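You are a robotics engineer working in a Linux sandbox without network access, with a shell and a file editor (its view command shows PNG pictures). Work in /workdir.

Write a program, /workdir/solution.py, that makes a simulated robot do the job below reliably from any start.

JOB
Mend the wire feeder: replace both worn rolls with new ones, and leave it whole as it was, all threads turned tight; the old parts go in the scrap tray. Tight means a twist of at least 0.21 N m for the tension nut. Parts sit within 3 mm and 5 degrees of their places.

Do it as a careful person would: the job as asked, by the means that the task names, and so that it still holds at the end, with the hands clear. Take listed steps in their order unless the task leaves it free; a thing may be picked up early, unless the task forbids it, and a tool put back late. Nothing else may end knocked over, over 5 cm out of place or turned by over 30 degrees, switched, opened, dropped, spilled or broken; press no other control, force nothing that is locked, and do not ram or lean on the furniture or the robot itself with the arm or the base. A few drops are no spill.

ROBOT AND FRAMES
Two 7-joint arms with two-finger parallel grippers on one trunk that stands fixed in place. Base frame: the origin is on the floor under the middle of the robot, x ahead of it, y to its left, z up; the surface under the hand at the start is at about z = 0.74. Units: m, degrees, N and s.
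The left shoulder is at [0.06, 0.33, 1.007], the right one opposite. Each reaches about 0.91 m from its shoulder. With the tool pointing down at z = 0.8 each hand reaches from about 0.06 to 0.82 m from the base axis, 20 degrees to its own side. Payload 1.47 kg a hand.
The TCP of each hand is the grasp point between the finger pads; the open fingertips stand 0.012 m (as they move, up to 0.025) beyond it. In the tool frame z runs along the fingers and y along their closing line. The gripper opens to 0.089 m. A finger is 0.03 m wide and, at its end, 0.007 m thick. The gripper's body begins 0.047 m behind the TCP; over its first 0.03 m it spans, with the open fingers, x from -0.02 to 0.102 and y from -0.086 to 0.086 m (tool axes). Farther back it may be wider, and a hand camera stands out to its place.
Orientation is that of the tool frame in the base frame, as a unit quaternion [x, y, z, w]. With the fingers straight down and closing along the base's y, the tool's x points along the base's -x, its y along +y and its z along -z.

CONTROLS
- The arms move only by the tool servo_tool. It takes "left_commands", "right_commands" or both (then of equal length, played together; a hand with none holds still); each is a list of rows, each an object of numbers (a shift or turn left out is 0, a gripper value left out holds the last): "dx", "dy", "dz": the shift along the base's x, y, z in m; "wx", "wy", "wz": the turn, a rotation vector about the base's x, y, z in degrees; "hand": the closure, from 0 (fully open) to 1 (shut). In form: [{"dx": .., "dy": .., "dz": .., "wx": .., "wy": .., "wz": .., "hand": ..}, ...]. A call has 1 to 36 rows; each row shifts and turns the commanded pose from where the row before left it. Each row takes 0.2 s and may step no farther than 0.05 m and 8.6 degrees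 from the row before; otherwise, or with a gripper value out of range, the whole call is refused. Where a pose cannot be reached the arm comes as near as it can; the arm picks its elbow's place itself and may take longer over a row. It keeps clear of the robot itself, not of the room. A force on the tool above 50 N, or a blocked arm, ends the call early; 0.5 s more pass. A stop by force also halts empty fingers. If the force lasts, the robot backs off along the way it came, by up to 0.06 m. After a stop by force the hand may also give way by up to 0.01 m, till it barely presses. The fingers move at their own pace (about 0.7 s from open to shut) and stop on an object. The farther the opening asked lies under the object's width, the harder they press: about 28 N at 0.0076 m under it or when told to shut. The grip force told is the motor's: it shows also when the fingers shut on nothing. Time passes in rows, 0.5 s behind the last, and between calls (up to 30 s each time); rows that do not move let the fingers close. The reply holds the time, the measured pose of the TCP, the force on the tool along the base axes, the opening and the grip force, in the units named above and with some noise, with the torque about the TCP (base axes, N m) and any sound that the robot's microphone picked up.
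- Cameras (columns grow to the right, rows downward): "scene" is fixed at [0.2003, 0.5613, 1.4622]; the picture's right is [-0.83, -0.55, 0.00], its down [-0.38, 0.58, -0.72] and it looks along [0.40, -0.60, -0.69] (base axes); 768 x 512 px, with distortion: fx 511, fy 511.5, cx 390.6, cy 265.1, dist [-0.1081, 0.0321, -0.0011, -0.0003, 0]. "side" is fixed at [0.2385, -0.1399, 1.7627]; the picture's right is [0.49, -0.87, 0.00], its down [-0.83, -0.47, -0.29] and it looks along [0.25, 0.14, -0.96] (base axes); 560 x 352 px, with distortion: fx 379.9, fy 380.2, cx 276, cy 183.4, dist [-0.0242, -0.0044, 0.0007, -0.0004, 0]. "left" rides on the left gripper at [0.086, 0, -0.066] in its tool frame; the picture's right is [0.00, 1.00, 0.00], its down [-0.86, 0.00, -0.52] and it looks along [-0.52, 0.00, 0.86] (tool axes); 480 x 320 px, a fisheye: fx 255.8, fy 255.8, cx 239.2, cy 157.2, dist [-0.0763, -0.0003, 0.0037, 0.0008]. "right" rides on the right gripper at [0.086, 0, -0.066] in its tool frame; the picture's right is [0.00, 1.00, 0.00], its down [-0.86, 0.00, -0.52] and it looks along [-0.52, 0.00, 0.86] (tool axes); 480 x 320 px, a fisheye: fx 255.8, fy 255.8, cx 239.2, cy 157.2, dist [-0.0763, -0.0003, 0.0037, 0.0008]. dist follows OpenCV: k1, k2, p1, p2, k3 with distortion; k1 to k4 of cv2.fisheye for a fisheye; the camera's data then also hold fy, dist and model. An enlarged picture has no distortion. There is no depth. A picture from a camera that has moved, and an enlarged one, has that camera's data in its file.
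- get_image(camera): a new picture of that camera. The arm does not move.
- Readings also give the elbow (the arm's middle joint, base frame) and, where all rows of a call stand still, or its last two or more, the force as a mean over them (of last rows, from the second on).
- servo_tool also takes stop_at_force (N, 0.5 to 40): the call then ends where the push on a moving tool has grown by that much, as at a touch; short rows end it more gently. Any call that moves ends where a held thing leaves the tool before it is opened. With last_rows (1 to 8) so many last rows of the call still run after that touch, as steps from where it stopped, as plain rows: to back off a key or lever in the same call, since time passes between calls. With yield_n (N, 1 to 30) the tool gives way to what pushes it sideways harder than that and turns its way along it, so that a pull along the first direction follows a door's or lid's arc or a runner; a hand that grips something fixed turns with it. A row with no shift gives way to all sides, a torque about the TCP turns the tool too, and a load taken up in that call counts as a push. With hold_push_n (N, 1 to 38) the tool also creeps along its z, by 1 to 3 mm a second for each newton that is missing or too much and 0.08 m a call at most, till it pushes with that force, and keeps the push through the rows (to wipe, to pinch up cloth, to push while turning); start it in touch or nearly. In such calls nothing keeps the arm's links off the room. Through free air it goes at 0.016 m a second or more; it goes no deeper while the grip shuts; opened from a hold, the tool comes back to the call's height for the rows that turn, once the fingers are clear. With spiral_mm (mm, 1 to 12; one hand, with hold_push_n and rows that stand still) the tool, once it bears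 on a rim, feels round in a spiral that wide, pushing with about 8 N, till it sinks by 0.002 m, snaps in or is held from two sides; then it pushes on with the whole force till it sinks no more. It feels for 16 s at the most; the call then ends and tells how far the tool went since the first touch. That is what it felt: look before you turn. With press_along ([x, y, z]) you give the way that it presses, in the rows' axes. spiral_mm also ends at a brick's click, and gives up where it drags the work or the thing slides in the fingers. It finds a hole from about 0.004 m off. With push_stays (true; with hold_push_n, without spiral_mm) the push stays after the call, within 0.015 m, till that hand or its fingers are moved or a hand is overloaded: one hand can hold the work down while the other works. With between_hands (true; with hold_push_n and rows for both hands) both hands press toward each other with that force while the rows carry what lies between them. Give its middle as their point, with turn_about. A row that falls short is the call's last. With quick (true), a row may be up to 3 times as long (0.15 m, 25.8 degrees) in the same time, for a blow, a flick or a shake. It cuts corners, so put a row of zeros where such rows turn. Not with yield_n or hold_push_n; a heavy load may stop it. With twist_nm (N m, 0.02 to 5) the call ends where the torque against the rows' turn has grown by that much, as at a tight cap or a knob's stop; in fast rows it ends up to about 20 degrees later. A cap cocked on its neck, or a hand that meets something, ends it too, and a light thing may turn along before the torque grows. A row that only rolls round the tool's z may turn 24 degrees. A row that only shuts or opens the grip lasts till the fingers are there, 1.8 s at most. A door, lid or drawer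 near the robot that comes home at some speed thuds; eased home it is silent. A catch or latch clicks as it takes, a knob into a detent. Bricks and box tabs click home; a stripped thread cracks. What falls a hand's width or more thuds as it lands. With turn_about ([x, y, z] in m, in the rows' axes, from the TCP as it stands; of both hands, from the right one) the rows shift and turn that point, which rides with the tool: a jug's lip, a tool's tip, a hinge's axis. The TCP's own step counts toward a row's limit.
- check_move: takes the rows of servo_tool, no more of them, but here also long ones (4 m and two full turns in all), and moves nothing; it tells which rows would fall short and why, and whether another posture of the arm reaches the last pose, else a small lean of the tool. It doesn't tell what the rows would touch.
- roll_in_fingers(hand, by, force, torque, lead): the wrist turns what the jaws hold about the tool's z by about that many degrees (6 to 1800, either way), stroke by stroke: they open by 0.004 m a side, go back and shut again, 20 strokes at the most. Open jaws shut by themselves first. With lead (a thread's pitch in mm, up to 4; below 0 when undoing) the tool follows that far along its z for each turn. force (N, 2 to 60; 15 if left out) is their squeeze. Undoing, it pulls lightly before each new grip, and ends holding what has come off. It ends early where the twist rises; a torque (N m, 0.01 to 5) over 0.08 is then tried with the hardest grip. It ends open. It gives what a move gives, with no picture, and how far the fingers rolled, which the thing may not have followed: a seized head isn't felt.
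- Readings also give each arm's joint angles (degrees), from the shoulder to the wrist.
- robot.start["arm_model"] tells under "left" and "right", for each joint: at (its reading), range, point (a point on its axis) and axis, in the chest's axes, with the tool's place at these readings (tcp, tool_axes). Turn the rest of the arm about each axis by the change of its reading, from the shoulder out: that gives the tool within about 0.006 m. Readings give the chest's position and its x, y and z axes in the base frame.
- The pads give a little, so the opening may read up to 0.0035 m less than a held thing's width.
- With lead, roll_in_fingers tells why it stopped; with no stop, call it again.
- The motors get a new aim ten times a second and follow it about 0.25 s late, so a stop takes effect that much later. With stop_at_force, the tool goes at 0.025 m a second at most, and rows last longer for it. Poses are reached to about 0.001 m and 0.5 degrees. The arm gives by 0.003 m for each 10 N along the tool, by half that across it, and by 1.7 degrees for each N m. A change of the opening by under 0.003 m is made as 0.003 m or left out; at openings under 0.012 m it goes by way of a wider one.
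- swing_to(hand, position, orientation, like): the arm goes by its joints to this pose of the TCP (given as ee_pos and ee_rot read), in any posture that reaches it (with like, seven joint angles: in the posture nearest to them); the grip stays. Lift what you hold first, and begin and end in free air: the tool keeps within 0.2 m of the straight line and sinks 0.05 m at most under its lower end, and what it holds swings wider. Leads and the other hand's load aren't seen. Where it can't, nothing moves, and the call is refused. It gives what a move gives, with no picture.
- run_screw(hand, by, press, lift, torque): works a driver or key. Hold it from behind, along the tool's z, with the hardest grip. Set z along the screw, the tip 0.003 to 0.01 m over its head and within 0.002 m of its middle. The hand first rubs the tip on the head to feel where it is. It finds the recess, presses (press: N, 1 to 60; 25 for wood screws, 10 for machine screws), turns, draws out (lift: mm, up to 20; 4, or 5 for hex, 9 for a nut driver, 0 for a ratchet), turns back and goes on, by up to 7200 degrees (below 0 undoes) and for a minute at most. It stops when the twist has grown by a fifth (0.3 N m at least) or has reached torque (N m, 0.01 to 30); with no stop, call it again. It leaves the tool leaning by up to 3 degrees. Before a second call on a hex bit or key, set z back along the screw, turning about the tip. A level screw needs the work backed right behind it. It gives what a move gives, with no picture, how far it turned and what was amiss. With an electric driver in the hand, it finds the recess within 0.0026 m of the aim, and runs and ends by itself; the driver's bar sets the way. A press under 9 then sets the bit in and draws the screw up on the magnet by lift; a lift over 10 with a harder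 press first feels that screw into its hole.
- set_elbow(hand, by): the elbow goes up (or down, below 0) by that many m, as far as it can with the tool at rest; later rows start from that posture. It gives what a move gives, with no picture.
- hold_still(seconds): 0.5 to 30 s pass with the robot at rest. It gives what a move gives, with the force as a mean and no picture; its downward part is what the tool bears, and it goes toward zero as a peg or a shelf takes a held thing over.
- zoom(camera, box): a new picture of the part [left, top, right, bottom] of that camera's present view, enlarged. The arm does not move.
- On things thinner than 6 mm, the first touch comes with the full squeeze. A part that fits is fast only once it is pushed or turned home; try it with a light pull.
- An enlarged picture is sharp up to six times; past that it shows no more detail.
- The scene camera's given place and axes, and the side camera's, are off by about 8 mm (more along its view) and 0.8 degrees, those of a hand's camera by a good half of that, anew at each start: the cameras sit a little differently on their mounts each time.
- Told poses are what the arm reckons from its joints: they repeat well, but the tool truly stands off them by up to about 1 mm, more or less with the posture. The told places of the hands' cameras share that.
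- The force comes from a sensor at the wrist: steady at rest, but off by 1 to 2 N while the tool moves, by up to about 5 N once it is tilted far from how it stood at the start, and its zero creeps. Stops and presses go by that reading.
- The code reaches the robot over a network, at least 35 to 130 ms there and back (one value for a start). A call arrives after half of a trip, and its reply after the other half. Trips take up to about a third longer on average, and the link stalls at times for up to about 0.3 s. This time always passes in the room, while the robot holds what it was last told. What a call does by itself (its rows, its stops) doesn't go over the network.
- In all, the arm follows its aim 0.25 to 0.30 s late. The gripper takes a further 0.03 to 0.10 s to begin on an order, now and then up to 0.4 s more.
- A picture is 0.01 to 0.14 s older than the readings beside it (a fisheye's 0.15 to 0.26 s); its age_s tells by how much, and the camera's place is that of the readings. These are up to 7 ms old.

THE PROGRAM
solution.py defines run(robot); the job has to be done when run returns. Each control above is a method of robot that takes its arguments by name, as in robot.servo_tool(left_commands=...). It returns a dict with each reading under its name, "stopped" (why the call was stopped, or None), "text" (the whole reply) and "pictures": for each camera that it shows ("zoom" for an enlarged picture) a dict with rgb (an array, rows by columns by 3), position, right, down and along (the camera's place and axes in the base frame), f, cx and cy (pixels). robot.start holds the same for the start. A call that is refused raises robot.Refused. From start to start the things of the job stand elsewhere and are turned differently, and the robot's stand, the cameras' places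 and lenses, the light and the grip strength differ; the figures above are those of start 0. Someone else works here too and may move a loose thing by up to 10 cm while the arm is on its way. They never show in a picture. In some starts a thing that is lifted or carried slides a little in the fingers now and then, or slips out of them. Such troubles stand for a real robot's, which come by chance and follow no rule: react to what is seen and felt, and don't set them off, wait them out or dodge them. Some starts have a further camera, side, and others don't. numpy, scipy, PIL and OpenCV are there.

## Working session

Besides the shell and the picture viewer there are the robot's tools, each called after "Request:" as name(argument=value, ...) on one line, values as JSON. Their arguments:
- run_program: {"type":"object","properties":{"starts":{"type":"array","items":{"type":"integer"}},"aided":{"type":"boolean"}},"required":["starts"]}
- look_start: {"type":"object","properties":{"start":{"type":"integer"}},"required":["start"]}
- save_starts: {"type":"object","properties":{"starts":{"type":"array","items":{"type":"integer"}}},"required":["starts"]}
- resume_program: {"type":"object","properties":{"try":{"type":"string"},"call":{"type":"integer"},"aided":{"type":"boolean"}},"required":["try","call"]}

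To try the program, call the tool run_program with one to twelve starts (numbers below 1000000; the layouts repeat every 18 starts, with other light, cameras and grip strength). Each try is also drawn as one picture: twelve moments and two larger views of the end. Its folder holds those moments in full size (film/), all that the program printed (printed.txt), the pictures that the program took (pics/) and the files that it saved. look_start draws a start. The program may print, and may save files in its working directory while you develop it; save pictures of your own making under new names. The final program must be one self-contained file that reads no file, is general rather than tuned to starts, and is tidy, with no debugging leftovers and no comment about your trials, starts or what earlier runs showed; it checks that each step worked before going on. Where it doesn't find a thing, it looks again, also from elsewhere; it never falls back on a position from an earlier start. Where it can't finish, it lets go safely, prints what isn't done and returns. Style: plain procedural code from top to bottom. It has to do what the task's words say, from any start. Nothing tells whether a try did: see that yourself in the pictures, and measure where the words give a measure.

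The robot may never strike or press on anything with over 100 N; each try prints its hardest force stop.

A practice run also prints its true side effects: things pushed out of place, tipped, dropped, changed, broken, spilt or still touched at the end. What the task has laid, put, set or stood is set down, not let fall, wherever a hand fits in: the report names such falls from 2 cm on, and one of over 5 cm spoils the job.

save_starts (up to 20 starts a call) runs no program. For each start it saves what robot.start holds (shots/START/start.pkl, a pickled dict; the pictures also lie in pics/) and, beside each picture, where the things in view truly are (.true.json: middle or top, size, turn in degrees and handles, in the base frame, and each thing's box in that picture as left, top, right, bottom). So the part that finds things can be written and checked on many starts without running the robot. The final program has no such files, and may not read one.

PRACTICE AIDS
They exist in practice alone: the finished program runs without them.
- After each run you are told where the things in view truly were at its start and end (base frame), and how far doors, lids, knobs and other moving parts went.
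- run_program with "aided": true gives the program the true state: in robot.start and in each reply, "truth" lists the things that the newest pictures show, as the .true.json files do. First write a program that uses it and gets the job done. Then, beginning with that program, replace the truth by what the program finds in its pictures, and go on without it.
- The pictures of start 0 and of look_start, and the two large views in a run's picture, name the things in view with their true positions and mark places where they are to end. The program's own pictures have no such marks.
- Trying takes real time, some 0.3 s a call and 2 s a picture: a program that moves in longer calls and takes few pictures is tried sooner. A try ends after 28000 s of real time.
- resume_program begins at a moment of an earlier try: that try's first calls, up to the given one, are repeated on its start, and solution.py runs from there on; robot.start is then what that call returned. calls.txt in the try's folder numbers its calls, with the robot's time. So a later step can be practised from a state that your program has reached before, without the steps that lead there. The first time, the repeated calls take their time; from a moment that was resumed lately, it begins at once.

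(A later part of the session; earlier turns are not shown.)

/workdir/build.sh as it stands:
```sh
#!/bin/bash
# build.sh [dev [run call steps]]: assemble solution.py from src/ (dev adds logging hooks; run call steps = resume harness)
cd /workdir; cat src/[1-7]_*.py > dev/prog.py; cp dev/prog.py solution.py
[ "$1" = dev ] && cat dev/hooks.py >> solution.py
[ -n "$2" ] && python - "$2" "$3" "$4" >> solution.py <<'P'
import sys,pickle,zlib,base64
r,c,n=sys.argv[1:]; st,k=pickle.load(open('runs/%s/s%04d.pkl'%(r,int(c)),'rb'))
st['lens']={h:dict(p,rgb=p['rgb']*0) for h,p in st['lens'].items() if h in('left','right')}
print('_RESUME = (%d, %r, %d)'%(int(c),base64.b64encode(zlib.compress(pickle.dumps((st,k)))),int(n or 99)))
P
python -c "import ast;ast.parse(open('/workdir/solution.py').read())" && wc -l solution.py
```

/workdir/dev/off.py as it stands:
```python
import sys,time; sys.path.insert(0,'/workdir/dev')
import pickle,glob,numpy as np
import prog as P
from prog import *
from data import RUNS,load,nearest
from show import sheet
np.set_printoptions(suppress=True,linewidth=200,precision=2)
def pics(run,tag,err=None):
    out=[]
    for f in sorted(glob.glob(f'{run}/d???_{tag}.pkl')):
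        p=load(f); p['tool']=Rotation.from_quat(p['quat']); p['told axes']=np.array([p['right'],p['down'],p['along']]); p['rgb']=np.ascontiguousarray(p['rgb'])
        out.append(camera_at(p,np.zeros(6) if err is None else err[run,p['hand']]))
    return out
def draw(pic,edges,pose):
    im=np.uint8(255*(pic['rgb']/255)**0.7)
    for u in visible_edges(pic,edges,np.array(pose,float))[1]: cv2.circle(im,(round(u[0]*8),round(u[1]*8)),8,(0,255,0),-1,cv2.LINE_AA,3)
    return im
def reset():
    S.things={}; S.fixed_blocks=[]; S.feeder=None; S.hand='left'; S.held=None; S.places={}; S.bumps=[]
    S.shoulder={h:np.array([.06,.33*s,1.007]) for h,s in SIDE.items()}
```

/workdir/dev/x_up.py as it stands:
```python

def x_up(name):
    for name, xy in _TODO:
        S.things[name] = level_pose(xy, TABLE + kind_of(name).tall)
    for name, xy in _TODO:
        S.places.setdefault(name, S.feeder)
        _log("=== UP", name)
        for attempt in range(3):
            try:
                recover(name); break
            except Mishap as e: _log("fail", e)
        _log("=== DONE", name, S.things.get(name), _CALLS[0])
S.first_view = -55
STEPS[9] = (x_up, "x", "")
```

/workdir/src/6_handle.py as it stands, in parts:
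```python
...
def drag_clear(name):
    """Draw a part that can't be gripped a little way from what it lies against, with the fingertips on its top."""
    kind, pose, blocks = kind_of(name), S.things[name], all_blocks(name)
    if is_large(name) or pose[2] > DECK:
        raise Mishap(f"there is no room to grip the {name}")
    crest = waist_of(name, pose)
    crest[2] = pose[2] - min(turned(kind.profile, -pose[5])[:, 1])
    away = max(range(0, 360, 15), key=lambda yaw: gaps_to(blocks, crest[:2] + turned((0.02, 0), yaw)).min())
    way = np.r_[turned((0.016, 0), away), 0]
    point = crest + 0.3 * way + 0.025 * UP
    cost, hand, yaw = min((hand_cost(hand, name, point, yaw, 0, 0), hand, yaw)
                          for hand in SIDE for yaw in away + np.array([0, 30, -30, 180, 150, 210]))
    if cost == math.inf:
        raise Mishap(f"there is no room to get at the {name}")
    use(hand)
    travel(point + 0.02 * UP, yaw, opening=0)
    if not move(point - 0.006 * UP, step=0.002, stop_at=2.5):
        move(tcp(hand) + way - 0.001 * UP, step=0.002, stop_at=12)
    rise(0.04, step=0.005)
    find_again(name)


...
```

```bash
cd /workdir && grep -vE "check_grip|> search|> take|  m[0-9]+ .*q[1-9]" runs/031_start118/log.txt | sed 's/  */ /g' | cut -c1-125 | awk '!/drift/ || /1[5-7][0-9]\.[0-9],/' | head -130
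```

```text
1777 > persist ===== x_up x call 1343
1777 === UP left nut
1777 > recover left nut
1791 < search True [ 0.488 -0.0903 0.7538 3.8399 0. 90. ]
1791 < choose_righting None [ 0.488 -0.0903 0.7538 3.8399 0. 90. ]
1791 > drag_clear left nut [ 0.488 -0.0903 0.7538 3.8399 0. 90. ]
1812 call 1365 stopped in row 13 (right hand): the force on the tool change [] [ 0.4802 -0.0865 0.7923] [0.4 0. 0. ]
1830 < search True [ 0.488 -0.0935 0.7538 4.3611 0. 90. ]
1830 < choose_righting None [ 0.488 -0.0935 0.7538 4.3611 0. 90. ]
1830 > drag_clear left nut [ 0.488 -0.0935 0.7538 4.3611 0. 90. ]
1849 call 1387 stopped in row 13 (right hand): the force on the tool change [] [ 0.48 -0.0897 0.7914] [0.3 0. 0.3]
1864 < search True [ 0.4893 -0.0899 0.7538 5.4159 0. 90. ]
1864 < choose_righting None [ 0.4893 -0.0899 0.7538 5.4159 0. 90. ]
1864 > drag_clear left nut [ 0.4893 -0.0899 0.7538 5.4159 0. 90. ]
1880 call 1405 stopped in row 13 (right hand): the force on the tool change [] [ 0.4817 -0.0861 0.7916] [0.4 0. 0.1]
1893 < search True [ 0.4906 -0.0915 0.7538 5.6861 0. 90. ]
1893 < choose_righting None [ 0.4906 -0.0915 0.7538 5.6861 0. 90. ]
1893 > drag_clear left nut [ 0.4906 -0.0915 0.7538 5.6861 0. 90. ]
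1907 call 1423 stopped in row 14 (right hand): the force on the tool change [] [ 0.4827 -0.0876 0.7915] [0.4 0. 0.5]
1917 < search True [ 0.4899 -0.0825 0.7538 13.9133 0. 90. ]
1917 < choose_righting None [ 0.4899 -0.0825 0.7538 13.9133 0. 90. ]
1917 > drag_clear left nut [ 0.4899 -0.0825 0.7538 13.9133 0. 90. ]
1928 call 1436 stopped in row 13 (right hand): the force on the tool change [] [ 0.4817 -0.0799 0.7915] [0.6 0. 0.6]
1940 < search True [ 0.488 -0.0751 0.7538 16.2136 0. 90. ]
1940 < choose_righting None [ 0.488 -0.0751 0.7538 16.2136 0. 90. ]
1940 > drag_clear left nut [ 0.488 -0.0751 0.7538 16.2136 0. 90. ]
1954 call 1451 stopped in row 13 (right hand): the force on the tool change [] [ 0.4799 -0.0732 0.7913] [0.6 0.1 0.4]
1974 < search True [ 0.4852 -0.0687 0.7538 16.1712 0. 90. ]
1974 < choose_righting ('right', -15, 180, -15) [ 0.4852 -0.0687 0.7538 16.1712 0. 90. ]
2002 < take True [ 0.0049 -0. 0.0215] 0.0268
2012 m010 left nut q0.62 [ 0.3985 -0.0798 0.7851 -73.4686 0. 0. ] d [-1.5 0.7 2.4 0. 0. 0. ]
2016 call 1498 stopped in row 8 (right hand): the force on the tool changed [] [ 0.3988 -0.0756 0.7733] [ 0.8 -0.1 0.4]
2016 > let_go left nut [ 0.4003 -0.0806 0.758 -73.4565 0. 0. ] tcp [ 0.3988 -0.0756 0.7733] held at [ 0.4003 -0.0806 0.754 -7
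2033 < search True [ 0.4015 -0.0856 0.7538 286.5905 0. 90. ]
2033 < choose_righting ('right', 30, 180, -45) [ 0.4015 -0.0856 0.7538 286.5905 0. 90. ]
2064 < take True [ 0.0043 -0. 0.0174] 0.0273
2076 call 1543 stopped in row 6 (right hand): the force on the tool changed [] [ 0.387 -0.0723 0.7684] [ 0.3 -0.2 -0.3]
2076 > let_go left nut [ 0.4004 -0.0797 0.758 -30.024 0. 0. ] tcp [ 0.387 -0.0723 0.7684] held at [ 0.4004 -0.0797 0.7561 -30
2081 drift [65.1, -16.9, -27.4, 151.6, -22.7, 22.5, 21.8] [ 0.3905 -0.0589 0.907 ]
2087 < search True [ 0.3935 -0.077 0.758 0. 0. 0. ]
2087 === DONE left nut [ 0.3935 -0.077 0.758 0. 0. 0. ] 1553
2087 === UP left new roll
2087 > recover left new roll
2095 < search True [ 0.3725 -0.3019 0.76 180.2174 0. 90. ]
2095 < choose_righting ('right', 0, 0, 0) [ 0.3725 -0.3019 0.76 180.2174 0. 90. ]
2116 < take True [-0.0071 -0. 0.0194] 0.0393
2123 m019 left new roll q0.35 [ 0.4011 -0.2998 0.7754 -92.6006 0. 0. ] d [ 0.8 0.7 -3.6 12.6 0. 0. ]
2129 call 1579 stopped in row 2 (right hand): the force on the tool changed [] [ 0.4007 -0.3008 0.7797] [0.7 0.1 0.1]
2129 > let_go left new roll [ 0.4007 -0.3008 0.754 -105.2053 0. 0. ] tcp [ 0.4007 -0.3008 0.7797] held at [ 0.4007 -0.3008 0.
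2139 < search True [ 0.4055 -0.2939 0.76 74.8312 0. 90. ]
2139 < choose_righting ('right', 30, 180, -45) [ 0.4055 -0.2939 0.76 74.8312 0. 90. ]
2165 < take True [ 0.0064 -0. 0.0169] 0.04
2168 drift [30.5, -4.4, -48.1, 159.7, 76.9, 42.0, -145.9] [ 0.3937 -0.3121 0.7992]
2172 m023 left new roll q0.78 [ 0.4013 -0.2991 0.7854 -275.1633 0. 0. ] d [ 0.8 1.4 6.2 24.7 0. 0. ]
2176 call 1615 stopped in row 6 (right hand): the force on the tool changed [] [ 0.3913 -0.3143 0.7676] [-1. 0.5 0.1]
2176 > let_go left new roll [ 0.3994 -0.3004 0.754 -275.2857 0. 0. ] tcp [ 0.3913 -0.3143 0.7676] held at [ 0.3994 -0.3004 0.
2182 drift [-20.8, -38.4, 27.9, 166.0, 29.4, 29.0, -16.0] [ 0.4042 -0.3227 0.9066]
2188 < search True [ 0.3976 -0.3027 0.754 27.1928 0. 0. ]
2188 === DONE left new roll [ 0.3976 -0.3027 0.754 27.1928 0. 0. ] 1625
2188 === UP right nut
2188 > recover right nut
2194 < search True [ 0.3312 -0.1304 0.74 0. 0. 180. ]
2194 < choose_righting ('right', 30, 75, -45) [ 0.3312 -0.1304 0.74 0. 0. 180. ]
2200 drift [77.8, -22.5, -48.0, 169.3, 43.2, 6.7, 91.5] [ 0.3314 -0.1319 0.816 ]
2213 < take True [ 0.0139 -0. 0.0281] 0.0276
2217 drift [59.5, -2.6, -24.8, 150.5, -15.2, 34.6, 115.2] [ 0.3596 -0.1418 0.8031]
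2224 m028 right nut q0.40 [ 0.4027 -0.1617 0.7836 75.1304 0. 0. ] d [ 2.1 -0.9 0.5 0. 0. 0. ]
2227 call 1656 stopped in row 7 (right hand): the force on the tool changed [] [ 0.3881 -0.1534 0.7686] [ 0.4 -0.1 -0.3]
2227 > let_go right nut [ 0.4003 -0.1604 0.758 75.0281 0. 0. ] tcp [ 0.3881 -0.1534 0.7686] held at [ 0.4003 -0.1604 0.7544 7
2237 drift [71.2, -39.5, -53.8, 156.1, -20.2, 38.1, -41.9] [ 0.3764 -0.1591 0.9072]
2246 < search True [ 0.3818 -0.1442 0.758 0. 0. 0. ]
2246 === DONE right nut [ 0.3818 -0.1442 0.758 0. 0. 0. ] 1670
2246 === UP right cap
2246 > recover right cap
2260 < search True [ 0.3124 0.0746 0.7479 49.5322 0. 108. ]
2260 < choose_righting ('left', 30, 180, -45) [ 0.3124 0.0746 0.7479 49.5322 0. 108. ]
2283 < take True [ 0.0173 -0. 0.0163] 0.0255
2291 m033 right cap q0.00 [ 0.4008 0.0399 0.7822 -345.0554 0. 0. ] d [0. 0. 0. 0. 0. 0.]
2294 call 1705 stopped in row 7 (left hand): the force on the tool changed [] [0.3867 0.0357 0.7682] [ 1.3 1.1 -0.3]
2294 > let_go right cap [ 0.4004 0.0394 0.757 -345.0635 0. 0. ] tcp [0.3867 0.0357 0.7682] held at [ 0.4004 0.0394 0.7541 -34
2305 < search True [0.3896 0.039 0.757 0. 0. 0. ]
2305 === DONE right cap [0.3896 0.039 0.757 0. 0. 0. ] 1715
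2305 === UP left cap
2305 > recover left cap
2310 < search True [ 0.3546 0.1064 0.74 0. 0. 180. ]
2310 < choose_righting ('left', 30, 285, -45) [ 0.3546 0.1064 0.74 0. 0. 180. ]
2332 < take True [ 0.0082 -0. 0.033 ] 0.026
2340 drift [56.4, -3.0, -31.9, 160.7, -40.2, 2.1, 39.3] [0.3844 0.1283 0.8018]
2349 m038 left cap q0.00 [ 0.4008 0.1198 0.7819 -195. 0. 0. ] d [0. 0. 0. 0. 0. 0.]
2353 call 1751 stopped in row 7 (left hand): the force on the tool changed [] [0.4004 0.1339 0.7682] [ 2.4 1.4 -1.3]
2353 > let_go left cap [ 0.4004 0.1198 0.757 -195. 0. 0. ] tcp [0.4004 0.1339 0.7682] held at [ 0.4004 0.1198 0.754 -195. 0. 
2359 drift [-27.2, -35.7, 58.7, 152.6, 54.7, 35.3, -38.0] [0.4149 0.1372 0.9063]
2365 < search True [ 0.3999 0.1061 0.7479 268.6625 0. 108. ]
2365 < choose_righting ('left', 30, 180, -45) [ 0.3999 0.1061 0.7479 268.6625 0. 108. ]
2389 < take True [0.0176 0. 0.0162] 0.026
2397 m042 left cap q0.00 [ 0.4007 0.1202 0.7822 -89.7753 0. 0. ] d [0. 0. 0. 0. 0. 0.]
2400 call 1788 stopped in row 7 (left hand): the force on the tool changed [] [0.4003 0.1344 0.7683] [ 2.4 1.5 -1. ]
2400 > let_go left cap [ 0.4003 0.1203 0.757 -89.7753 0. 0. ] tcp [0.4003 0.1344 0.7683] held at [ 0.4003 0.1203 0.7541 -89.7
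2406 drift [-15.9, -28.1, 56.3, 160.1, 73.1, 17.3, -54.3] [0.4004 0.1413 0.8756]
2416 < search True [0.3987 0.1301 0.757 0. 0. 0. ]
2416 === DONE left cap [0.3987 0.1301 0.757 0. 0. 0. ] 1800
2416 END cpu 68 calls 1800 bias {'left': array([0., 0., 0.]), 'right': array([ 0.00036499, -0.00020684, 0. ])}
```

```bash
cd /workdir && sed -i 's/way = np.r_\[turned((0.016, 0), away), 0\]/way = np.r_[turned((0.014, 0), away), 0]/; s/point = crest + 0.3 \* way/point = crest + 0.35 * way/; s/        move(tcp(hand) + way - 0.001 \* UP, step=0.002, stop_at=12)/        move(tcp(hand) - 0.0018 * UP)\n        move(S.aim[hand].point + way, step=0.002, stop_at=15)/' src/6_handle.py && ./build.sh dev 028_start118 1343 1 && cat dev/x_up.py >> solution.py && echo '_TODO = [("left nut",(0.48,-0.091))]' >> solution.py
```

```text
1475 solution.py
```

Request:
resume_program(try="028_start118", call=1343)

```text
start 118: the program ran to its end; ended at 2072 s after 196 calls; force stops 0; side effects: wf roll0 was dropped, not set down; wf roll1 was dropped, not set down; picture: runs/032_start118/film.png
truly, at the start (base frame, m): new roll middle [0.673, 0.035, 0.747], turned 159.0 degrees; new roll middle [0.576, 0.318, 0.747], turned -159.0 degrees; pressure bridge middle [0.581, 0.1, 0.821], turned -90.0 degrees; roll cap middle [0.565, 0.14, 0.817], turned -90.0 degrees; roll cap middle [0.565, 0.06, 0.817], turned -90.0 degrees; tension nut middle [0.557, 0.192, 0.844], turned -90.0 degrees; tension nut middle [0.557, 0.008, 0.844], turned -90.0 degrees; worn roll middle [0.565, 0.14, 0.801], turned -90.0 degrees; worn roll middle [0.565, 0.06, 0.801], turned -90.0 degrees; scrap top [0.552, -0.16, 0.744], turned -57.0 degrees; scrap tray middle [0.552, -0.16, 0.757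], turned -57.0 degrees
truly, at the end (base frame, m): new roll middle [0.38, -0.303, 0.76], turned -89.0 degrees; new roll middle [0.462, 0.248, 0.747], turned 148.0 degrees; pressure bridge middle [0.38, 0.46, 0.775], turned -90.0 degrees; roll cap middle [0.355, 0.106, 0.748], turned -135.0 degrees; roll cap middle [0.306, 0.067, 0.751], turned -134.0 degrees; tension nut middle [0.403, -0.055, 0.749], turned -122.0 degrees; tension nut middle [0.331, -0.131, 0.749], turned 83.0 degrees; worn roll middle [0.536, -0.137, 0.751], turned -57.0 degrees; worn roll middle [0.566, -0.185, 0.751], turned -58.0 degrees; scrap top [0.552, -0.16, 0.744], turned -57.0 degrees; scrap tray middle [0.552, -0.16, 0.757], turned -57.0 degrees
```

```bash
cd /workdir && grep -E "choose_r|DONE|fail|!" runs/032_start118/log.txt | sed 's/  */ /g' | cut -c1-125; python dev/t13.py 2>&1 | tail -20 | cut -c1-200
```

```text
1791 < choose_righting None [ 0.4881 -0.0903 0.7538 3.6937 0. 90. ]
1831 < choose_righting None [ 0.4891 -0.082 0.7538 6.1666 0. 90. ]
1865 < choose_righting None [ 0.491 -0.0907 0.7538 6.3524 0. 90. ]
1895 < choose_righting None [ 0.4903 -0.0768 0.7538 7.7737 0. 90. ]
1921 < choose_righting None [ 0.4888 -0.071 0.7538 10.2462 0. 90. ]
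1943 < choose_righting ('left', 0, 0, 0) [ 0.4852 -0.0506 0.7538 14.5461 0. 90. ]
2004 < choose_righting ('left', 30, 180, -45) [ 0.3992 -0.054 0.7538 61.3348 0. 90. ]
2072 === DONE left nut [ 0.4025 -0.0548 0.758 0. 0. 0. ] 1539
Traceback (most recent call last):
  File "/workdir/dev/t13.py", line 22, in <module>
    for n in('left nut','right nut',BRIDGE,'left cap','right cap'): go(n,None)
                                                                    ~~^^^^^^^^
  File "/workdir/dev/t13.py", line 20, in go
    goal,yaw=choose_release(goals() if goals else free_spots(name,p)); S.things[name]=goal.copy()
             ~~~~~~~~~~~~~~^^^^^^^^^^^^^^^^^^^^^^^^^^^^^^^^^^^^^^^^^^
  File "/workdir/dev/prog.py", line 497, in choose_release
    turns = S.held.turn + np.arange(0, 360, S.held.period)
                                            ^^^^^^^^^^^^^
AttributeError: 'types.SimpleNamespace' object has no attribute 'period'
```

```bash
cd /workdir && cat build.sh && wc -l src/*.py && cat dev/t13.py
```

```text
#!/bin/bash
# build.sh [dev [run call steps]]: assemble solution.py from src/ (dev adds logging hooks; run call steps = resume harness)
cd /workdir; cat src/[1-7]_*.py > dev/prog.py; cp dev/prog.py solution.py
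[ "$1" = dev ] && cat dev/hooks.py >> solution.py
[ -n "$2" ] && python - "$2" "$3" "$4" >> solution.py <<'P'
import sys,pickle,zlib,base64
r,c,n=sys.argv[1:]; st,k=pickle.load(open('runs/%s/s%04d.pkl'%(r,int(c)),'rb'))
st['lens']={h:dict(p,rgb=p['rgb']*0) for h,p in st['lens'].items() if h in('left','right')}
print('_RESUME = (%d, %r, %d)'%(int(c),base64.b64encode(zlib.compress(pickle.dumps((st,k)))),int(n or 99)))
P
python -c "import ast;ast.parse(open('/workdir/solution.py').read())" && wc -l solution.py
  187 src/1_head.py
  171 src/2_motion.py
  179 src/3_room.py
  193 src/4_vision.py
  230 src/5_find.py
  236 src/6_handle.py
  197 src/7_job.py
 1393 total
from off import *
import math
for r in RUNS[:18]:
    ps=pics(r,'survey'); truth={(t['name'],*t['centre']):t for p in ps for t in p['truth'] if 'centre' in t}
    T=lambda n:[t for t in truth.values() if t['name']==n]
    F=T('pressure bridge')[0]['centre']; reset(); S.things[BRIDGE]=level_pose(F,.835); note_feeder(); note_leaflet([ps[1],ps[3]])
    t=T(TRAY)[0]; S.things[TRAY]=level_pose(t['centre'],.775,t['yaw']+90)
    for s,t in zip(SIDE,T('new roll')): S.things[s+' new roll']=level_pose(t['centre'],.754,t['yaw']+90)
    S.places={k:v.copy() for k,v in S.things.items()}; S.aim={h:SimpleNamespace(lean=0) for h in SIDE}; line=r[-7:]; t0=time.time()
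    def go(name,goals):
        global line
        g=choose_grip(name,goals() if goals else []); line+=' '+name.split(' ',1)[1][:4]+':'
        if g is None:
            g=choose_grip(name,[]); line+='RELAY'
            if g is None: line+='NONE'; return
            S.hand=g[0]; S.held=SimpleNamespace(name=name,turn=g[2],lean=g[1]); del S.things[name]
            S.things[name]=choose_release(free_spots(name,np.array([F[0]-.16,0])))[0]; g=choose_grip(name,goals())
            if g is None: line+='NONE'; return
        line+='%s%d/%d'%(g[0][0],g[1],g[2]); S.hand=g[0]; S.held=SimpleNamespace(name=name,turn=g[2],lean=g[1]); p=S.things.pop(name)
        goal,yaw=choose_release(goals() if goals else free_spots(name,p)); S.things[name]=goal.copy()
        if name==BRIDGE and not goals: line+=str(goal[:2])+'%.2f'%min(gaps_to(np.array(blocks_of(BRIDGE)),v).min() for k,v in S.things.items() if not is_large(k) and v[2]<.78)
    for n in('left nut','right nut',BRIDGE,'left cap','right cap'): go(n,None)
    for s in SIDE: go(s+' worn roll',lambda:tray_spots(s+' worn roll'))
    for s in SIDE: go(s+' new roll',lambda:[S.places[s+' worn roll']])
    for n in('left cap','right cap',BRIDGE,'left nut','right nut'): go(n,lambda:[S.places[n]])
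    print(line,round(time.time()-t0))
```

```bash
cd /workdir && cat src/1_head.py src/2_motion.py src/3_room.py
```

```text
"""Mend the wire feeder.

The nuts, the pressure bridge and the caps come off and are laid on the table. The worn rolls go
into the scrap tray and the new ones onto the hex shafts. Then caps, bridge and nuts go back, and
the nuts are turned tight. Everything is found with the hands' cameras.

Units are m, degrees and N. A thing's pose is [x, y, z, yaw, tilt about its x, tilt about its y] of
the middle of its top; for the bridge, of its plate's top. A hand's attitude is a yaw about the
vertical and a lean about its closing line.
"""
import math
from types import SimpleNamespace

import cv2
import numpy as np
from scipy.optimize import least_squares
from scipy.spatial.transform import Rotation

SIDE = {"left": 1, "right": -1}
TABLE = 0.74
UP = np.array([0.0, 0.0, 1.0])
S = SimpleNamespace()  # the robot, its last readings and all that is known of the bench


class Mishap(Exception):
    """A step went wrong in a way that allows another try."""


class GiveUp(Exception):
    """The job cannot be finished."""


# ---------------------------------------------------------------- the parts

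# An edge is (points, tangents, side). Side 1 shows only where it faces the camera,
# -1 only where it faces away, 0 always.
def circle(radius, depth=0.0, side=0, centre=(0, 0), count=48):
    angles = np.arange(count) * 2 * np.pi / count
    outward = np.stack([np.cos(angles), np.sin(angles), 0 * angles], -1)
    return outward * radius + [*centre, -depth], np.cross(UP, outward), np.full(count, side)


def line(start, end, count):
    way = np.subtract(end, start)
    points = start + np.linspace(0.14, 0.86, count)[:, None] * way
    return points, np.tile(way / np.linalg.norm(way), (count, 1)), np.zeros(count)


def polygon(corners, count):
    return outline(*[line([*start, 0], [*end, 0], count) for start, end in zip(corners, np.roll(corners, -1, 0))])


def rectangle(x, y):
    return polygon(np.array([(-x, -y), (x, -y), (x, y), (-x, y)]), 20)


def outline(*edges):
    return tuple(np.concatenate(column) for column in zip(*edges))


def is_red(red, green, blue):
    return red > 1.65 * green


def is_rusty(red, green, blue):
    return red > 1.52 * green


def is_yellow(red, green, blue):
    return green > 2 * blue


def is_white(red, green, blue):
    return (red < 1.6 * blue) & (green > 80)


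def is_steel(red, green, blue):
    return (red < 1.6 * blue) & (green > 30)


HEX_BORE = polygon(circle(0.0103, count=6)[0][:, :2], 6)
POST, SHAFT = np.array([-0.024, 0.092]), np.array([-0.016, 0.04])  # left ones, from the plate's middle

# width: between the jaws; half: half the footprint; grip: the TCP over the top when gripped;
# seat: the top's height on the feeder; lead: the way from there till it is free;
# period: the turn after which it is the same again (0 if round); rim: the depth of its widest edge;
# edges: what shows of it when upright; match: the share of those that a picture has to show;
# lies: the tilts at which it can rest; profile and rings: radius and depth of its corners and other
# circles; waist: the depth at which it is gripped when it has tumbled.
ROLL = dict(width=0.04, half=(0.02, 0.02), tall=0.014, grip=0.0135, seat=0.808, lead=0.014, period=60,
            rim=0.0, lies=(0, 90), profile=[(0.02, 0), (0.02, 0.007), (0.02, 0.014)], waist=0.007)
KINDS = {
    "nut": SimpleNamespace(
        width=0.028, half=(0.014, 0.014), tall=0.018, grip=0.0105, seat=0.853, lead=0.018, period=0,
        rim=0.0, colour=is_red, match=0.42,
        edges=outline(circle(0.0136), circle(0.0136, 0.0111, 1), circle(0.00435, count=24)),
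        lies=(0, 47, 90, 180), profile=[(0.0138, 0), (0.0138, 0.0111), (0.008, 0.0111), (0.008, 0.018)],
        rings=[(0.00435, 0), (0.00435, 0.018)], waist=0.0055),
    "cap": SimpleNamespace(
        width=0.018, half=(0.013, 0.013), tall=0.017, grip=0.0125, seat=0.825, lead=0.009, period=0,
        rim=0.0145, colour=is_yellow, match=0.45,
        edges=outline(circle(0.007, 0, 1, count=32), circle(0.009, 0.002, -1),
                      circle(0.013, 0.0145, 1), circle(0.013, 0.017, 1)),
        lies=(0, 108, 180), profile=[(0.007, 0), (0.009, 0.002), (0.009, 0.0145), (0.013, 0.0145), (0.013, 0.017)],
        rings=[(0.0043, 0.017)], waist=0.0157),
    "worn roll": SimpleNamespace(
        **ROLL, colour=is_rusty, match=0.55, rings=[],
        edges=outline(circle(0.02), circle(0.02, 0.014, 1), HEX_BORE)),
    "new roll": SimpleNamespace(
        **ROLL, colour=is_steel, match=0.7, rings=[(0.017, 0), (0.014, 0), (0.017, 0.014), (0.014, 0.014)],
        edges=outline(circle(0.02), circle(0.017), circle(0.014), HEX_BORE)),
    "bridge": SimpleNamespace(
        width=0.044, half=(0.036, 0.104), tall=0.049, grip=0.0305, seat=0.835, lead=0.067, period=360,
        rim=0.0, colour=is_white, match=0.5,
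        edges=outline(rectangle(0.036, 0.104),
                      *[circle(radius, centre=hole * [1, side], count=16)
                        for radius, hole in ((0.00675, SHAFT), (0.0044, POST)) for side in (1, -1)])),
    "tray": SimpleNamespace(
        half=(0.055, 0.075), tall=0.035, period=180, rim=0.0, colour=is_red, match=0.55,
        edges=rectangle(0.055, 0.075)),
}
BRIDGE, TRAY = "pressure bridge", "scrap tray"
TRAY_FLOOR, DECK = TABLE + 0.004, TABLE + 0.05
PITCH = 0.00125  # of the nuts' thread
THREAD = 0.0075  # a nut rises so far from tight till it is free
TIGHT = 0.32  # N m; over the 0.21 asked by more than the sensor's noise
ENOUGH = 0.26  # N m, as a mean of many readings, where the pads slip before that

# Blocks that stand for the feeder's fixed parts: x, y, half length in x, in y, height of the top.
FEEDER_BLOCKS = [
    (-0.002, 0, 0.064, 0.126, 0.757), (-0.003, 0, 0.053, 0.11, 0.794),  # base, deck and gears
    (0.004, 0.093, 0.003, 0.03, 0.805), (0.004, -0.093, 0.003, 0.03, 0.805),  # outer wire guides
    (0.004, 0, 0.003, 0.016, 0.805),  # middle wire guide
    (-0.024, 0.092, 0.004, 0.004, 0.853), (-0.024, -0.092, 0.004, 0.004, 0.853),  # posts
    (-0.016, 0.04, 0.004, 0.004, 0.817), (-0.016, -0.04, 0.004, 0.004, 0.817),  # shafts
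    (0.082, 0.04, 0.033, 0.022, 0.79),  # motor
    (-0.43, 0, 0.1, 0.8, 0.0),  # the floor beyond the table's front edge
]


def kind_of(name):
    return KINDS[name.split(" ", 1)[1]]


def is_large(name):
    return name in (BRIDGE, TRAY)


def has_tumbled(pose):
    return pose[5] > 40


def top_height(name, tilt=0):
    """How high the middle of a thing's top is over what it rests on, when it lies so tilted."""
    if not tilt:
        return kind_of(name).tall
    return max(turned(kind_of(name).profile, tilt)[:, 1])


def wrap(angle, period=360):
    return (angle + period / 2) % period - period / 2


def distance(a, b):
    """How far two points are apart, seen from above."""
    return math.hypot(a[0] - b[0], a[1] - b[1])


def turned(xy, yaw):
    cos, sin = np.cos(np.radians(yaw)), np.sin(np.radians(yaw))
    x, y = np.moveaxis(np.asarray(xy, float), -1, 0)
    return np.stack([cos * x - sin * y, sin * x + cos * y], -1)


def beside(pose, offset):
    """The base-frame x and y of a point given in a thing's own frame."""
    return pose[:2] + turned(offset, pose[3])


def level_pose(xy, z, yaw=0.0):
    return np.array([xy[0], xy[1], z, yaw, 0.0, 0.0])


def rotation_of(pose):
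    return Rotation.from_rotvec(pose[3] * UP, degrees=True) * Rotation.from_rotvec([*pose[4:], 0], degrees=True)


# ---------------------------------------------------------------- the arms

def tcp(hand):
    return np.array(S.now[hand + "_ee_pos"], float) - S.bias[hand]


def tool_turn(hand):
    return Rotation.from_quat(S.now[hand + "_ee_rot"])


def gap(hand):
    return S.now[hand + "_finger_gap"]


def force(hand):
    return np.array(S.now[hand + "_wrist_force"], float)


def attitude(yaw, lean=0.0):
    return Rotation.from_euler("ZY", [yaw, 180 - lean], degrees=True)


def measured_yaw(hand):
    closing = tool_turn(hand).apply([0, 1, 0])
    return math.degrees(math.atan2(-closing[0], closing[1]))


def middle_yaw(hand, point):
    """The hand's yaw at this point with the last joint in the middle of its range."""
    x, y = point[:2] - S.shoulder[hand][:2]
    return math.degrees(math.atan2(y, x)) + 180 * SIDE[hand]


def stretch(hand, point, yaw, lean=0.0):
    """The distance from the shoulder to the wrist, as a share of the most that the arm allows."""
    along = attitude(yaw, lean).apply(UP)
    arm = point - 0.247 * along - S.shoulder[hand]
    outward = arm * [1, 1, 0] - (arm[:2] @ along[:2]) * along
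    return np.linalg.norm(arm - 0.076 * outward / np.linalg.norm(outward)) / 0.64


def within_reach(hand, point, yaw, lean=0.0):
    point = np.array(point, float)
    inward = (S.shoulder[hand] - point) * [1, 1, 0]
    for _ in range(200):
        if stretch(hand, point, yaw, lean) <= 1:
            break
        point += 0.004 * inward
    return point


def nearer_hand(point):
    return min(SIDE, key=lambda hand: distance(S.shoulder[hand], point))


def call(control, **arguments):
    """Use one of the robot's controls, and notice if what is held has left the fingers."""
    reply = getattr(S.robot, control)(**arguments)
    S.now = {**S.now, **reply}
    S.snapped = S.snapped or "snap" in reply["text"]
    S.steady = control in ("hold_still", "get_image", "zoom")
    if reply.get("stopped"):
        aim = S.aim[S.hand]
        aim.point = tcp(S.hand)
        aim.yaw += wrap(measured_yaw(S.hand) - aim.yaw)
        aim.lean = math.degrees(math.asin(tool_turn(S.hand).apply([-1, 0, 0])[2]))
    if S.held:
        name = S.held.name
        if "left the tool" in (reply.get("stopped") or "") or gap(S.hand) < 0.6 * S.held.width:
            S.things[name], S.held = held_pose(), None
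            raise Mishap(f"the {name} slipped out of the fingers")
    return reply


def send(rows, **options):
    for first in range(0, len(rows), 36):
        reply = call("servo_tool", **{S.hand + "_commands": rows[first:first + 36]}, **options)
        if reply["stopped"]:
            break
    return reply


def move(point, yaw=None, lean=None, step=0.04, stop_at=None):
    """Take the working hand straight to a pose. Tells whether it got there without a touch."""
    aim = S.aim[S.hand]
    yaw = aim.yaw if yaw is None else yaw
    lean = aim.lean if lean is None else lean
    way = np.asarray(point, float) - aim.point
    count = max(1, math.ceil(np.linalg.norm(way) / step),
                math.ceil(math.hypot(yaw - aim.yaw, lean - aim.lean) / 8))
    turns = [attitude(*angles) for angles in np.linspace([aim.yaw, aim.lean], [yaw, lean], count + 1)]
    steps = [np.r_[way / count, (b * a.inv()).as_rotvec(degrees=True)] for a, b in zip(turns, turns[1:])]
    rows = [dict(zip(("dx", "dy", "dz", "wx", "wy", "wz"), values.tolist())) for values in steps]
    aim.point, aim.yaw, aim.lean = aim.point + way, yaw, lean
    stopped = send(rows, **({"stop_at_force": stop_at} if stop_at else {}))["stopped"]
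    if stopped and not stop_at:
        raise Mishap(f"the arm was stopped ({stopped})")
    return not stopped


def rise(by, **options):
    return move(S.aim[S.hand].point + by * UP, **options)


def go_exactly(point, yaw=None, lean=None):
    """Move, then work off what the joints' friction leaves of the way."""
    move(point, yaw, lean, step=0.01)
    for _ in range(5):
        if distance(point, tcp(S.hand)) < 0.0003:
            break
        move(S.aim[S.hand].point + 0.6 * (point - tcp(S.hand)) * [1, 1, 0])


def jaws(opening):
    S.aim[S.hand].opening = opening
    send([{"hand": 1 - opening / 0.089}])


def square_up():
    """Bring the elbow back over the line from shoulder to hand; the tool stays where it is."""
    aim, side, joints = S.aim[S.hand], SIDE[S.hand], S.now[S.hand + "_joint angles"]
    middle = middle_yaw(S.hand, aim.point)
    like = [180 - middle * side, joints[1], 0, joints[3], 0, joints[5], (aim.yaw - middle) * side]
    try:
        call("swing_to", hand=S.hand, position=(aim.point + S.bias[S.hand]).tolist(),
             orientation=attitude(aim.yaw, aim.lean).as_quat().tolist(), like=[float(q) for q in like])
    except S.robot.Refused:
        pass


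def way_to(point, yaw, lean, legs):
    """Points, yaws and leans along the way from the hand's pose to this one, kept within its reach."""
    aim = S.aim[S.hand]
    poses = np.linspace([*aim.point, aim.yaw, aim.lean], [*point, yaw, lean], legs + 1)
    return [(within_reach(S.hand, pose[:3], *pose[3:]), *pose[3:]) for pose in poses]


def travel(point, yaw, lean=0.0, opening=None):
    """Go up, across and down to a pose, clear of all that is known to stand on the bench."""
    aim = S.aim[S.hand]
    point = within_reach(S.hand, point, yaw, lean)
    middle = middle_yaw(S.hand, point)
    yaw = middle + float(np.clip(wrap(yaw - middle), -163, 163))
    over = height_to_pass(point, yaw, lean, max(gap(S.hand), opening or 0))
    if aim.point[2] < over:
        move(within_reach(S.hand, [*aim.point[:2], over], aim.yaw, aim.lean))
    if opening not in (None, aim.opening):
        jaws(opening)
    legs = 1 + int(abs(yaw - aim.yaw) // 70)  # the elbow wanders off in a long turn of the wrist
    for leg in way_to([*point[:2], max(over, point[2])], yaw, lean, legs)[1:]:
        move(*leg)
        square_up()
    if over > point[2] and not move(point, step=0.02, stop_at=8):
        raise Mishap("something is in the hand's way")
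    if np.linalg.norm(tcp(S.hand) - point) > 0.01:
        raise Mishap("the arm fell short")


def park():
    if S.hand:
        travel([0.3, 0.5 * SIDE[S.hand], 1.03], 110 * SIDE[S.hand])
        S.hand = None


def use(hand):
    """Make this the working hand; the other one waits at its side."""
    if S.hand != hand:
        park()
        S.hand = hand


# ---------------------------------------------------------------- room to move

def blocks_of(name):
    """A loose thing as blocks: x, y, yaw, half length in x, in y, rounding, height of the top."""
    pose, (x, y) = S.things[name], kind_of(name).half
    if name == BRIDGE:
        return [(*pose[:2], pose[3], x, y, 0, pose[2]), (*pose[:2], pose[3], 0.009, 0.022, 0, pose[2] + 0.022)]
    if name == TRAY:
        walls = [((x, 0), (0, y)), ((-x, 0), (0, y)), ((0, y), (x, 0)), ((0, -y), (x, 0))]
        return [(*beside(pose, 0.97 * np.array(middle)), pose[3], *half, 0.003, pose[2]) for middle, half in walls]
    return [(*pose[:2], 0, 0, 0, x, pose[2])]


def all_blocks(but=None):
    loose = [block for name in S.things if name != but for block in blocks_of(name)]
    return np.array(S.fixed_blocks + loose).reshape(-1, 7)


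def gaps_to(blocks, points):
    """For each point and each block, the distance between them seen from above."""
    local = turned(np.asarray(points)[..., None, :2] - blocks[:, :2], -blocks[:, 2])
    return np.linalg.norm(np.maximum(np.abs(local) - blocks[:, 3:5], 0), axis=-1) - blocks[:, 5]


def hand_points(opening):
    """Points on the underside of the fingers, the body, the camera and the wrist, in tool axes."""
    profile = [(0, 0.025), (0.007, 0.025), (0.012, 0.007), (0.02, -0.015), (0.03, -0.03)]
    fingers = [(x, side * (opening / 2 + out), z) for out, z in profile for x in (-0.015, 0, 0.015) for side in (1, -1)]
    body = [(x, y, -0.041) for x in (-0.02, 0.02) for y in np.linspace(-0.08, 0.08, 11)]
    camera = [(x, y, -0.041) for x in np.linspace(0.036, 0.102, 5) for y in (-0.026, -0.009, 0.009, 0.026)]
    wrist = [circle(radius, depth, count=8)[0] for radius, depth in ((0.06, 0.08), (0.08, 0.16), (0.09, 0.25))]
    return np.vstack([fingers, body, camera, *wrist])


def footprint(name):
    x, y = kind_of(name).half
    return np.array([(a, b) for a in np.linspace(-x, x, 3) for b in np.linspace(-y, y, 1 + math.ceil(y / 0.014))])


def height_to_pass(point, yaw, lean, opening):
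    """The height of the TCP at which the hand and its load clear everything on the way to a pose."""
    hand, swept = hand_points(opening), []
    for (x, y, _), yaw_there, lean_there in way_to(point, yaw, lean, 30):
        turn = attitude(yaw_there, lean_there)
        swept.append(turn.apply(hand) + [x, y, 0])
        if S.held:
            base = turned(footprint(S.held.name), yaw_there - S.held.turn)
            underside = np.c_[base, np.full(len(base), -kind_of(S.held.name).tall)]
            swept.append(underside + turn.apply(S.held.offset) + [x, y, 0])
    swept, blocks = np.vstack(swept), all_blocks()
    ground = np.where(gaps_to(blocks, swept) < 0.025, blocks[:, 6], TABLE).max(1, initial=TABLE)
    return (ground - swept[:, 2]).max() + 0.025


def grip_width(name, pose):
    return 2 * kind_of(name).half[0] if has_tumbled(pose) else kind_of(name).width


def waist_of(name, pose):
    return pose[:3] - kind_of(name).waist * rotation_of(pose).apply(UP)


def grip_point(name, pose, yaw, lean):
    """Where the TCP has to be for the pads to lie on a part."""
    across, _, along = attitude(yaw, lean).as_matrix().T
    if not has_tumbled(pose):
        return pose[:3] + (kind_of(name).grip - 0.018 + 0.012 * abs(across[2])) * UP - 0.018 * along
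    point = np.maximum(waist_of(name, pose), [-1, -1, TABLE + 0.009]) - 0.02 * along
    too_low = TABLE + 0.002 - (point + 0.025 * along)[2] + 0.015 * abs(across[2])
    return point + across * too_low / across[2] if too_low > 0 else point  # toward the pads' lower corner


def hand_cost(hand, name, point, yaw, lean, opening, lift=0.045):
    """How awkward it is for a hand to come down to this pose at a part; infinite where it can't be done."""
    turn, outward = attitude(yaw, lean), (point - S.shoulder[hand])[:2]
    reach, roll = stretch(hand, point + lift * UP, yaw, lean), abs(wrap(yaw - middle_yaw(hand, point)))
    if reach > 1 or roll > 162 or np.linalg.norm(outward) < 0.22 or point[1] * SIDE[hand] < -0.26:
        return math.inf
    points, blocks = turn.apply(hand_points(opening)) + point, all_blocks(name)
    room = np.where(points[:, 2:] < blocks[:, 6] + 0.002, gaps_to(blocks, points), 1).min()
    if room < 0.002 or points[:, 2].min() < TABLE:
        return math.inf
    met = any(distance(point, where) < 0.01 and abs(wrap(yaw - failed, 180)) < 25 for where, failed in S.bumps)
    folded = (reach < 0.65) * max(0, turn.apply(UP)[:2] @ outward / np.linalg.norm(outward) - 0.4)
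    return (3 * max(0, 1 - room / 0.02) ** 2 + (max(0, reach - 0.92) / 0.08) ** 2 + 0.5 * reach
            + (max(0, roll - 140) / 30) ** 2 + (lean / 15) ** 2 + 30 * folded + 5 * met)


def grip_cost(hand, name, pose, yaw, lean):
    """How awkward it is to grip or release a part so."""
    kind, point = kind_of(name), grip_point(name, pose, yaw, lean)
    lift = 0.045 + kind.lead * (pose[2] > kind.seat - 0.005)
    from_behind = name == BRIDGE and abs(wrap(yaw - pose[3])) > 90  # the fingers would hide its holes
    return hand_cost(hand, name, point, yaw, lean, grip_width(name, pose) + 0.012, lift) + 3 * from_behind


def grip_turns(name):
    """The yaws of the hand against the part that give a good grip."""
    return range(0, 360, 180 if name == BRIDGE else 15)


def choose_grip(name, goals):
    """The best hand, lean and turn to take a part with, so that it can be set at one of the goals."""
    period, pose = kind_of(name).period or 15, S.things[name]
    best, choice = math.inf, None
    for lean in (0, 10, -10, 20, -20, 30, -30):
        for hand in SIDE:
            taking = {turn: grip_cost(hand, name, pose, pose[3] + turn, lean) for turn in grip_turns(name)}
            if min(taking.values()) >= best:
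                continue
            setting = {turn: min((grip_cost(hand, name, goal, goal[3] + turn, lean) for goal in goals), default=0)
                       for turn in grip_turns(name)}
            for turn, cost in taking.items():
                cost += min(setting[other] for other in setting if (other - turn) % period == 0)
                cost += 0.2 * (hand != S.hand)
                if cost < best:
                    best, choice = cost, (hand, lean, turn)
    return choice


def choose_righting(name):
    """The best hand, lean and turn to take a tumbled part with, and the lean to set it down with.

    Where there is no room for that, the lean stays and the part is only moved."""
    pose, choices = S.things[name], []
    swing = min(pose[5], 75)
    for turn in range(0, 360, 15 if pose[5] == 180 else 180):
        for lean in (-45, -30, -15, 0, 15, 30):
            after = lean + swing if (lean < 0 if pose[5] == 180 else turn == 0) else lean - swing
            after = after if -45 <= after <= 30 else lean
            choices += [(grip_cost(hand, name, pose, pose[3] + turn, lean) + 15 * (after == lean), hand, lean, turn, after)
                        for hand in SIDE]
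    return min(choices)[1:] if min(choices)[0] < math.inf else None


def choose_release(goals):
    """The best of these goals for the held part, and the hand's yaw there; earlier goals count as better."""
    name, lean, choices = S.held.name, S.held.lean, []
    turns = S.held.turn + np.arange(0, 360, S.held.period)
    for rank, goal in enumerate(goals):
        cost, yaw = min((grip_cost(S.hand, name, goal, yaw, lean), yaw) for yaw in goal[3] + turns)
        if cost < math.inf:
            choices.append((cost + 0.03 * len(choices), rank, yaw))
        if len(choices) == 40:
            break
    if not choices:
        raise Mishap(f"the {name} can't be brought to its place in this grip")
    _, rank, yaw = min(choices)
    return goals[rank], yaw


def free_spots(name, near):
    """Places on the table for a part, within the working hand's reach, the best first."""
    offsets = [(x, y) for x in np.arange(-0.26, 0.061, 0.02) for y in np.arange(-0.52, 0.521, 0.02)]
    spots = np.array([xy for xy in beside(S.feeder, offsets)
                      if 0.3 < distance(xy, S.shoulder[S.hand]) < 0.64 and xy[1] * SIDE[S.hand] > -0.16])
    rated = []
    for yaw in (0, 25 * SIDE[S.hand]) if name == BRIDGE else (0,):
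        covered = spots[:, None] + turned(footprint(name), S.feeder[3] + yaw)
        room = gaps_to(all_blocks(name), covered).min((1, 2))
        cost = np.linalg.norm(spots - near[:2], axis=1) + 20 * np.maximum(0, 0.045 - room)
        for other, pose in S.things.items():
            if other == TRAY:
                cost += 10 * (np.linalg.norm(spots - pose[:2], axis=1) < 0.09)
            elif BRIDGE in (name, other) and pose[2] < DECK + 0.005:  # a part could get lost under the bridge
                cost += 5 * np.maximum(0, 0.12 - gaps_to(np.array(blocks_of(other)), covered).min((1, 2)))
        rated += [(cost[i], *spots[i], S.feeder[3] + yaw) for i in np.flatnonzero(room > 0.01)]
    return [level_pose((x, y), TABLE + kind_of(name).tall, yaw) for _, x, y, yaw in sorted(rated)]


def tray_spots(name):
    """Places on the tray's floor where nothing lies yet, toward its ends so that both rolls find room."""
    tray = S.things[TRAY]
    spots = [beside(tray, (x, y)) for x in (0, -0.018, 0.018) for y in (0.03, -0.03, 0.046, -0.046)]
    others = [pose for other, pose in S.things.items() if other not in (name, TRAY)]
    return [level_pose(xy, TRAY_FLOOR + kind_of(name).tall, tray[3]) for xy in spots
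            if all(distance(xy, pose) > 0.045 for pose in others)]
```

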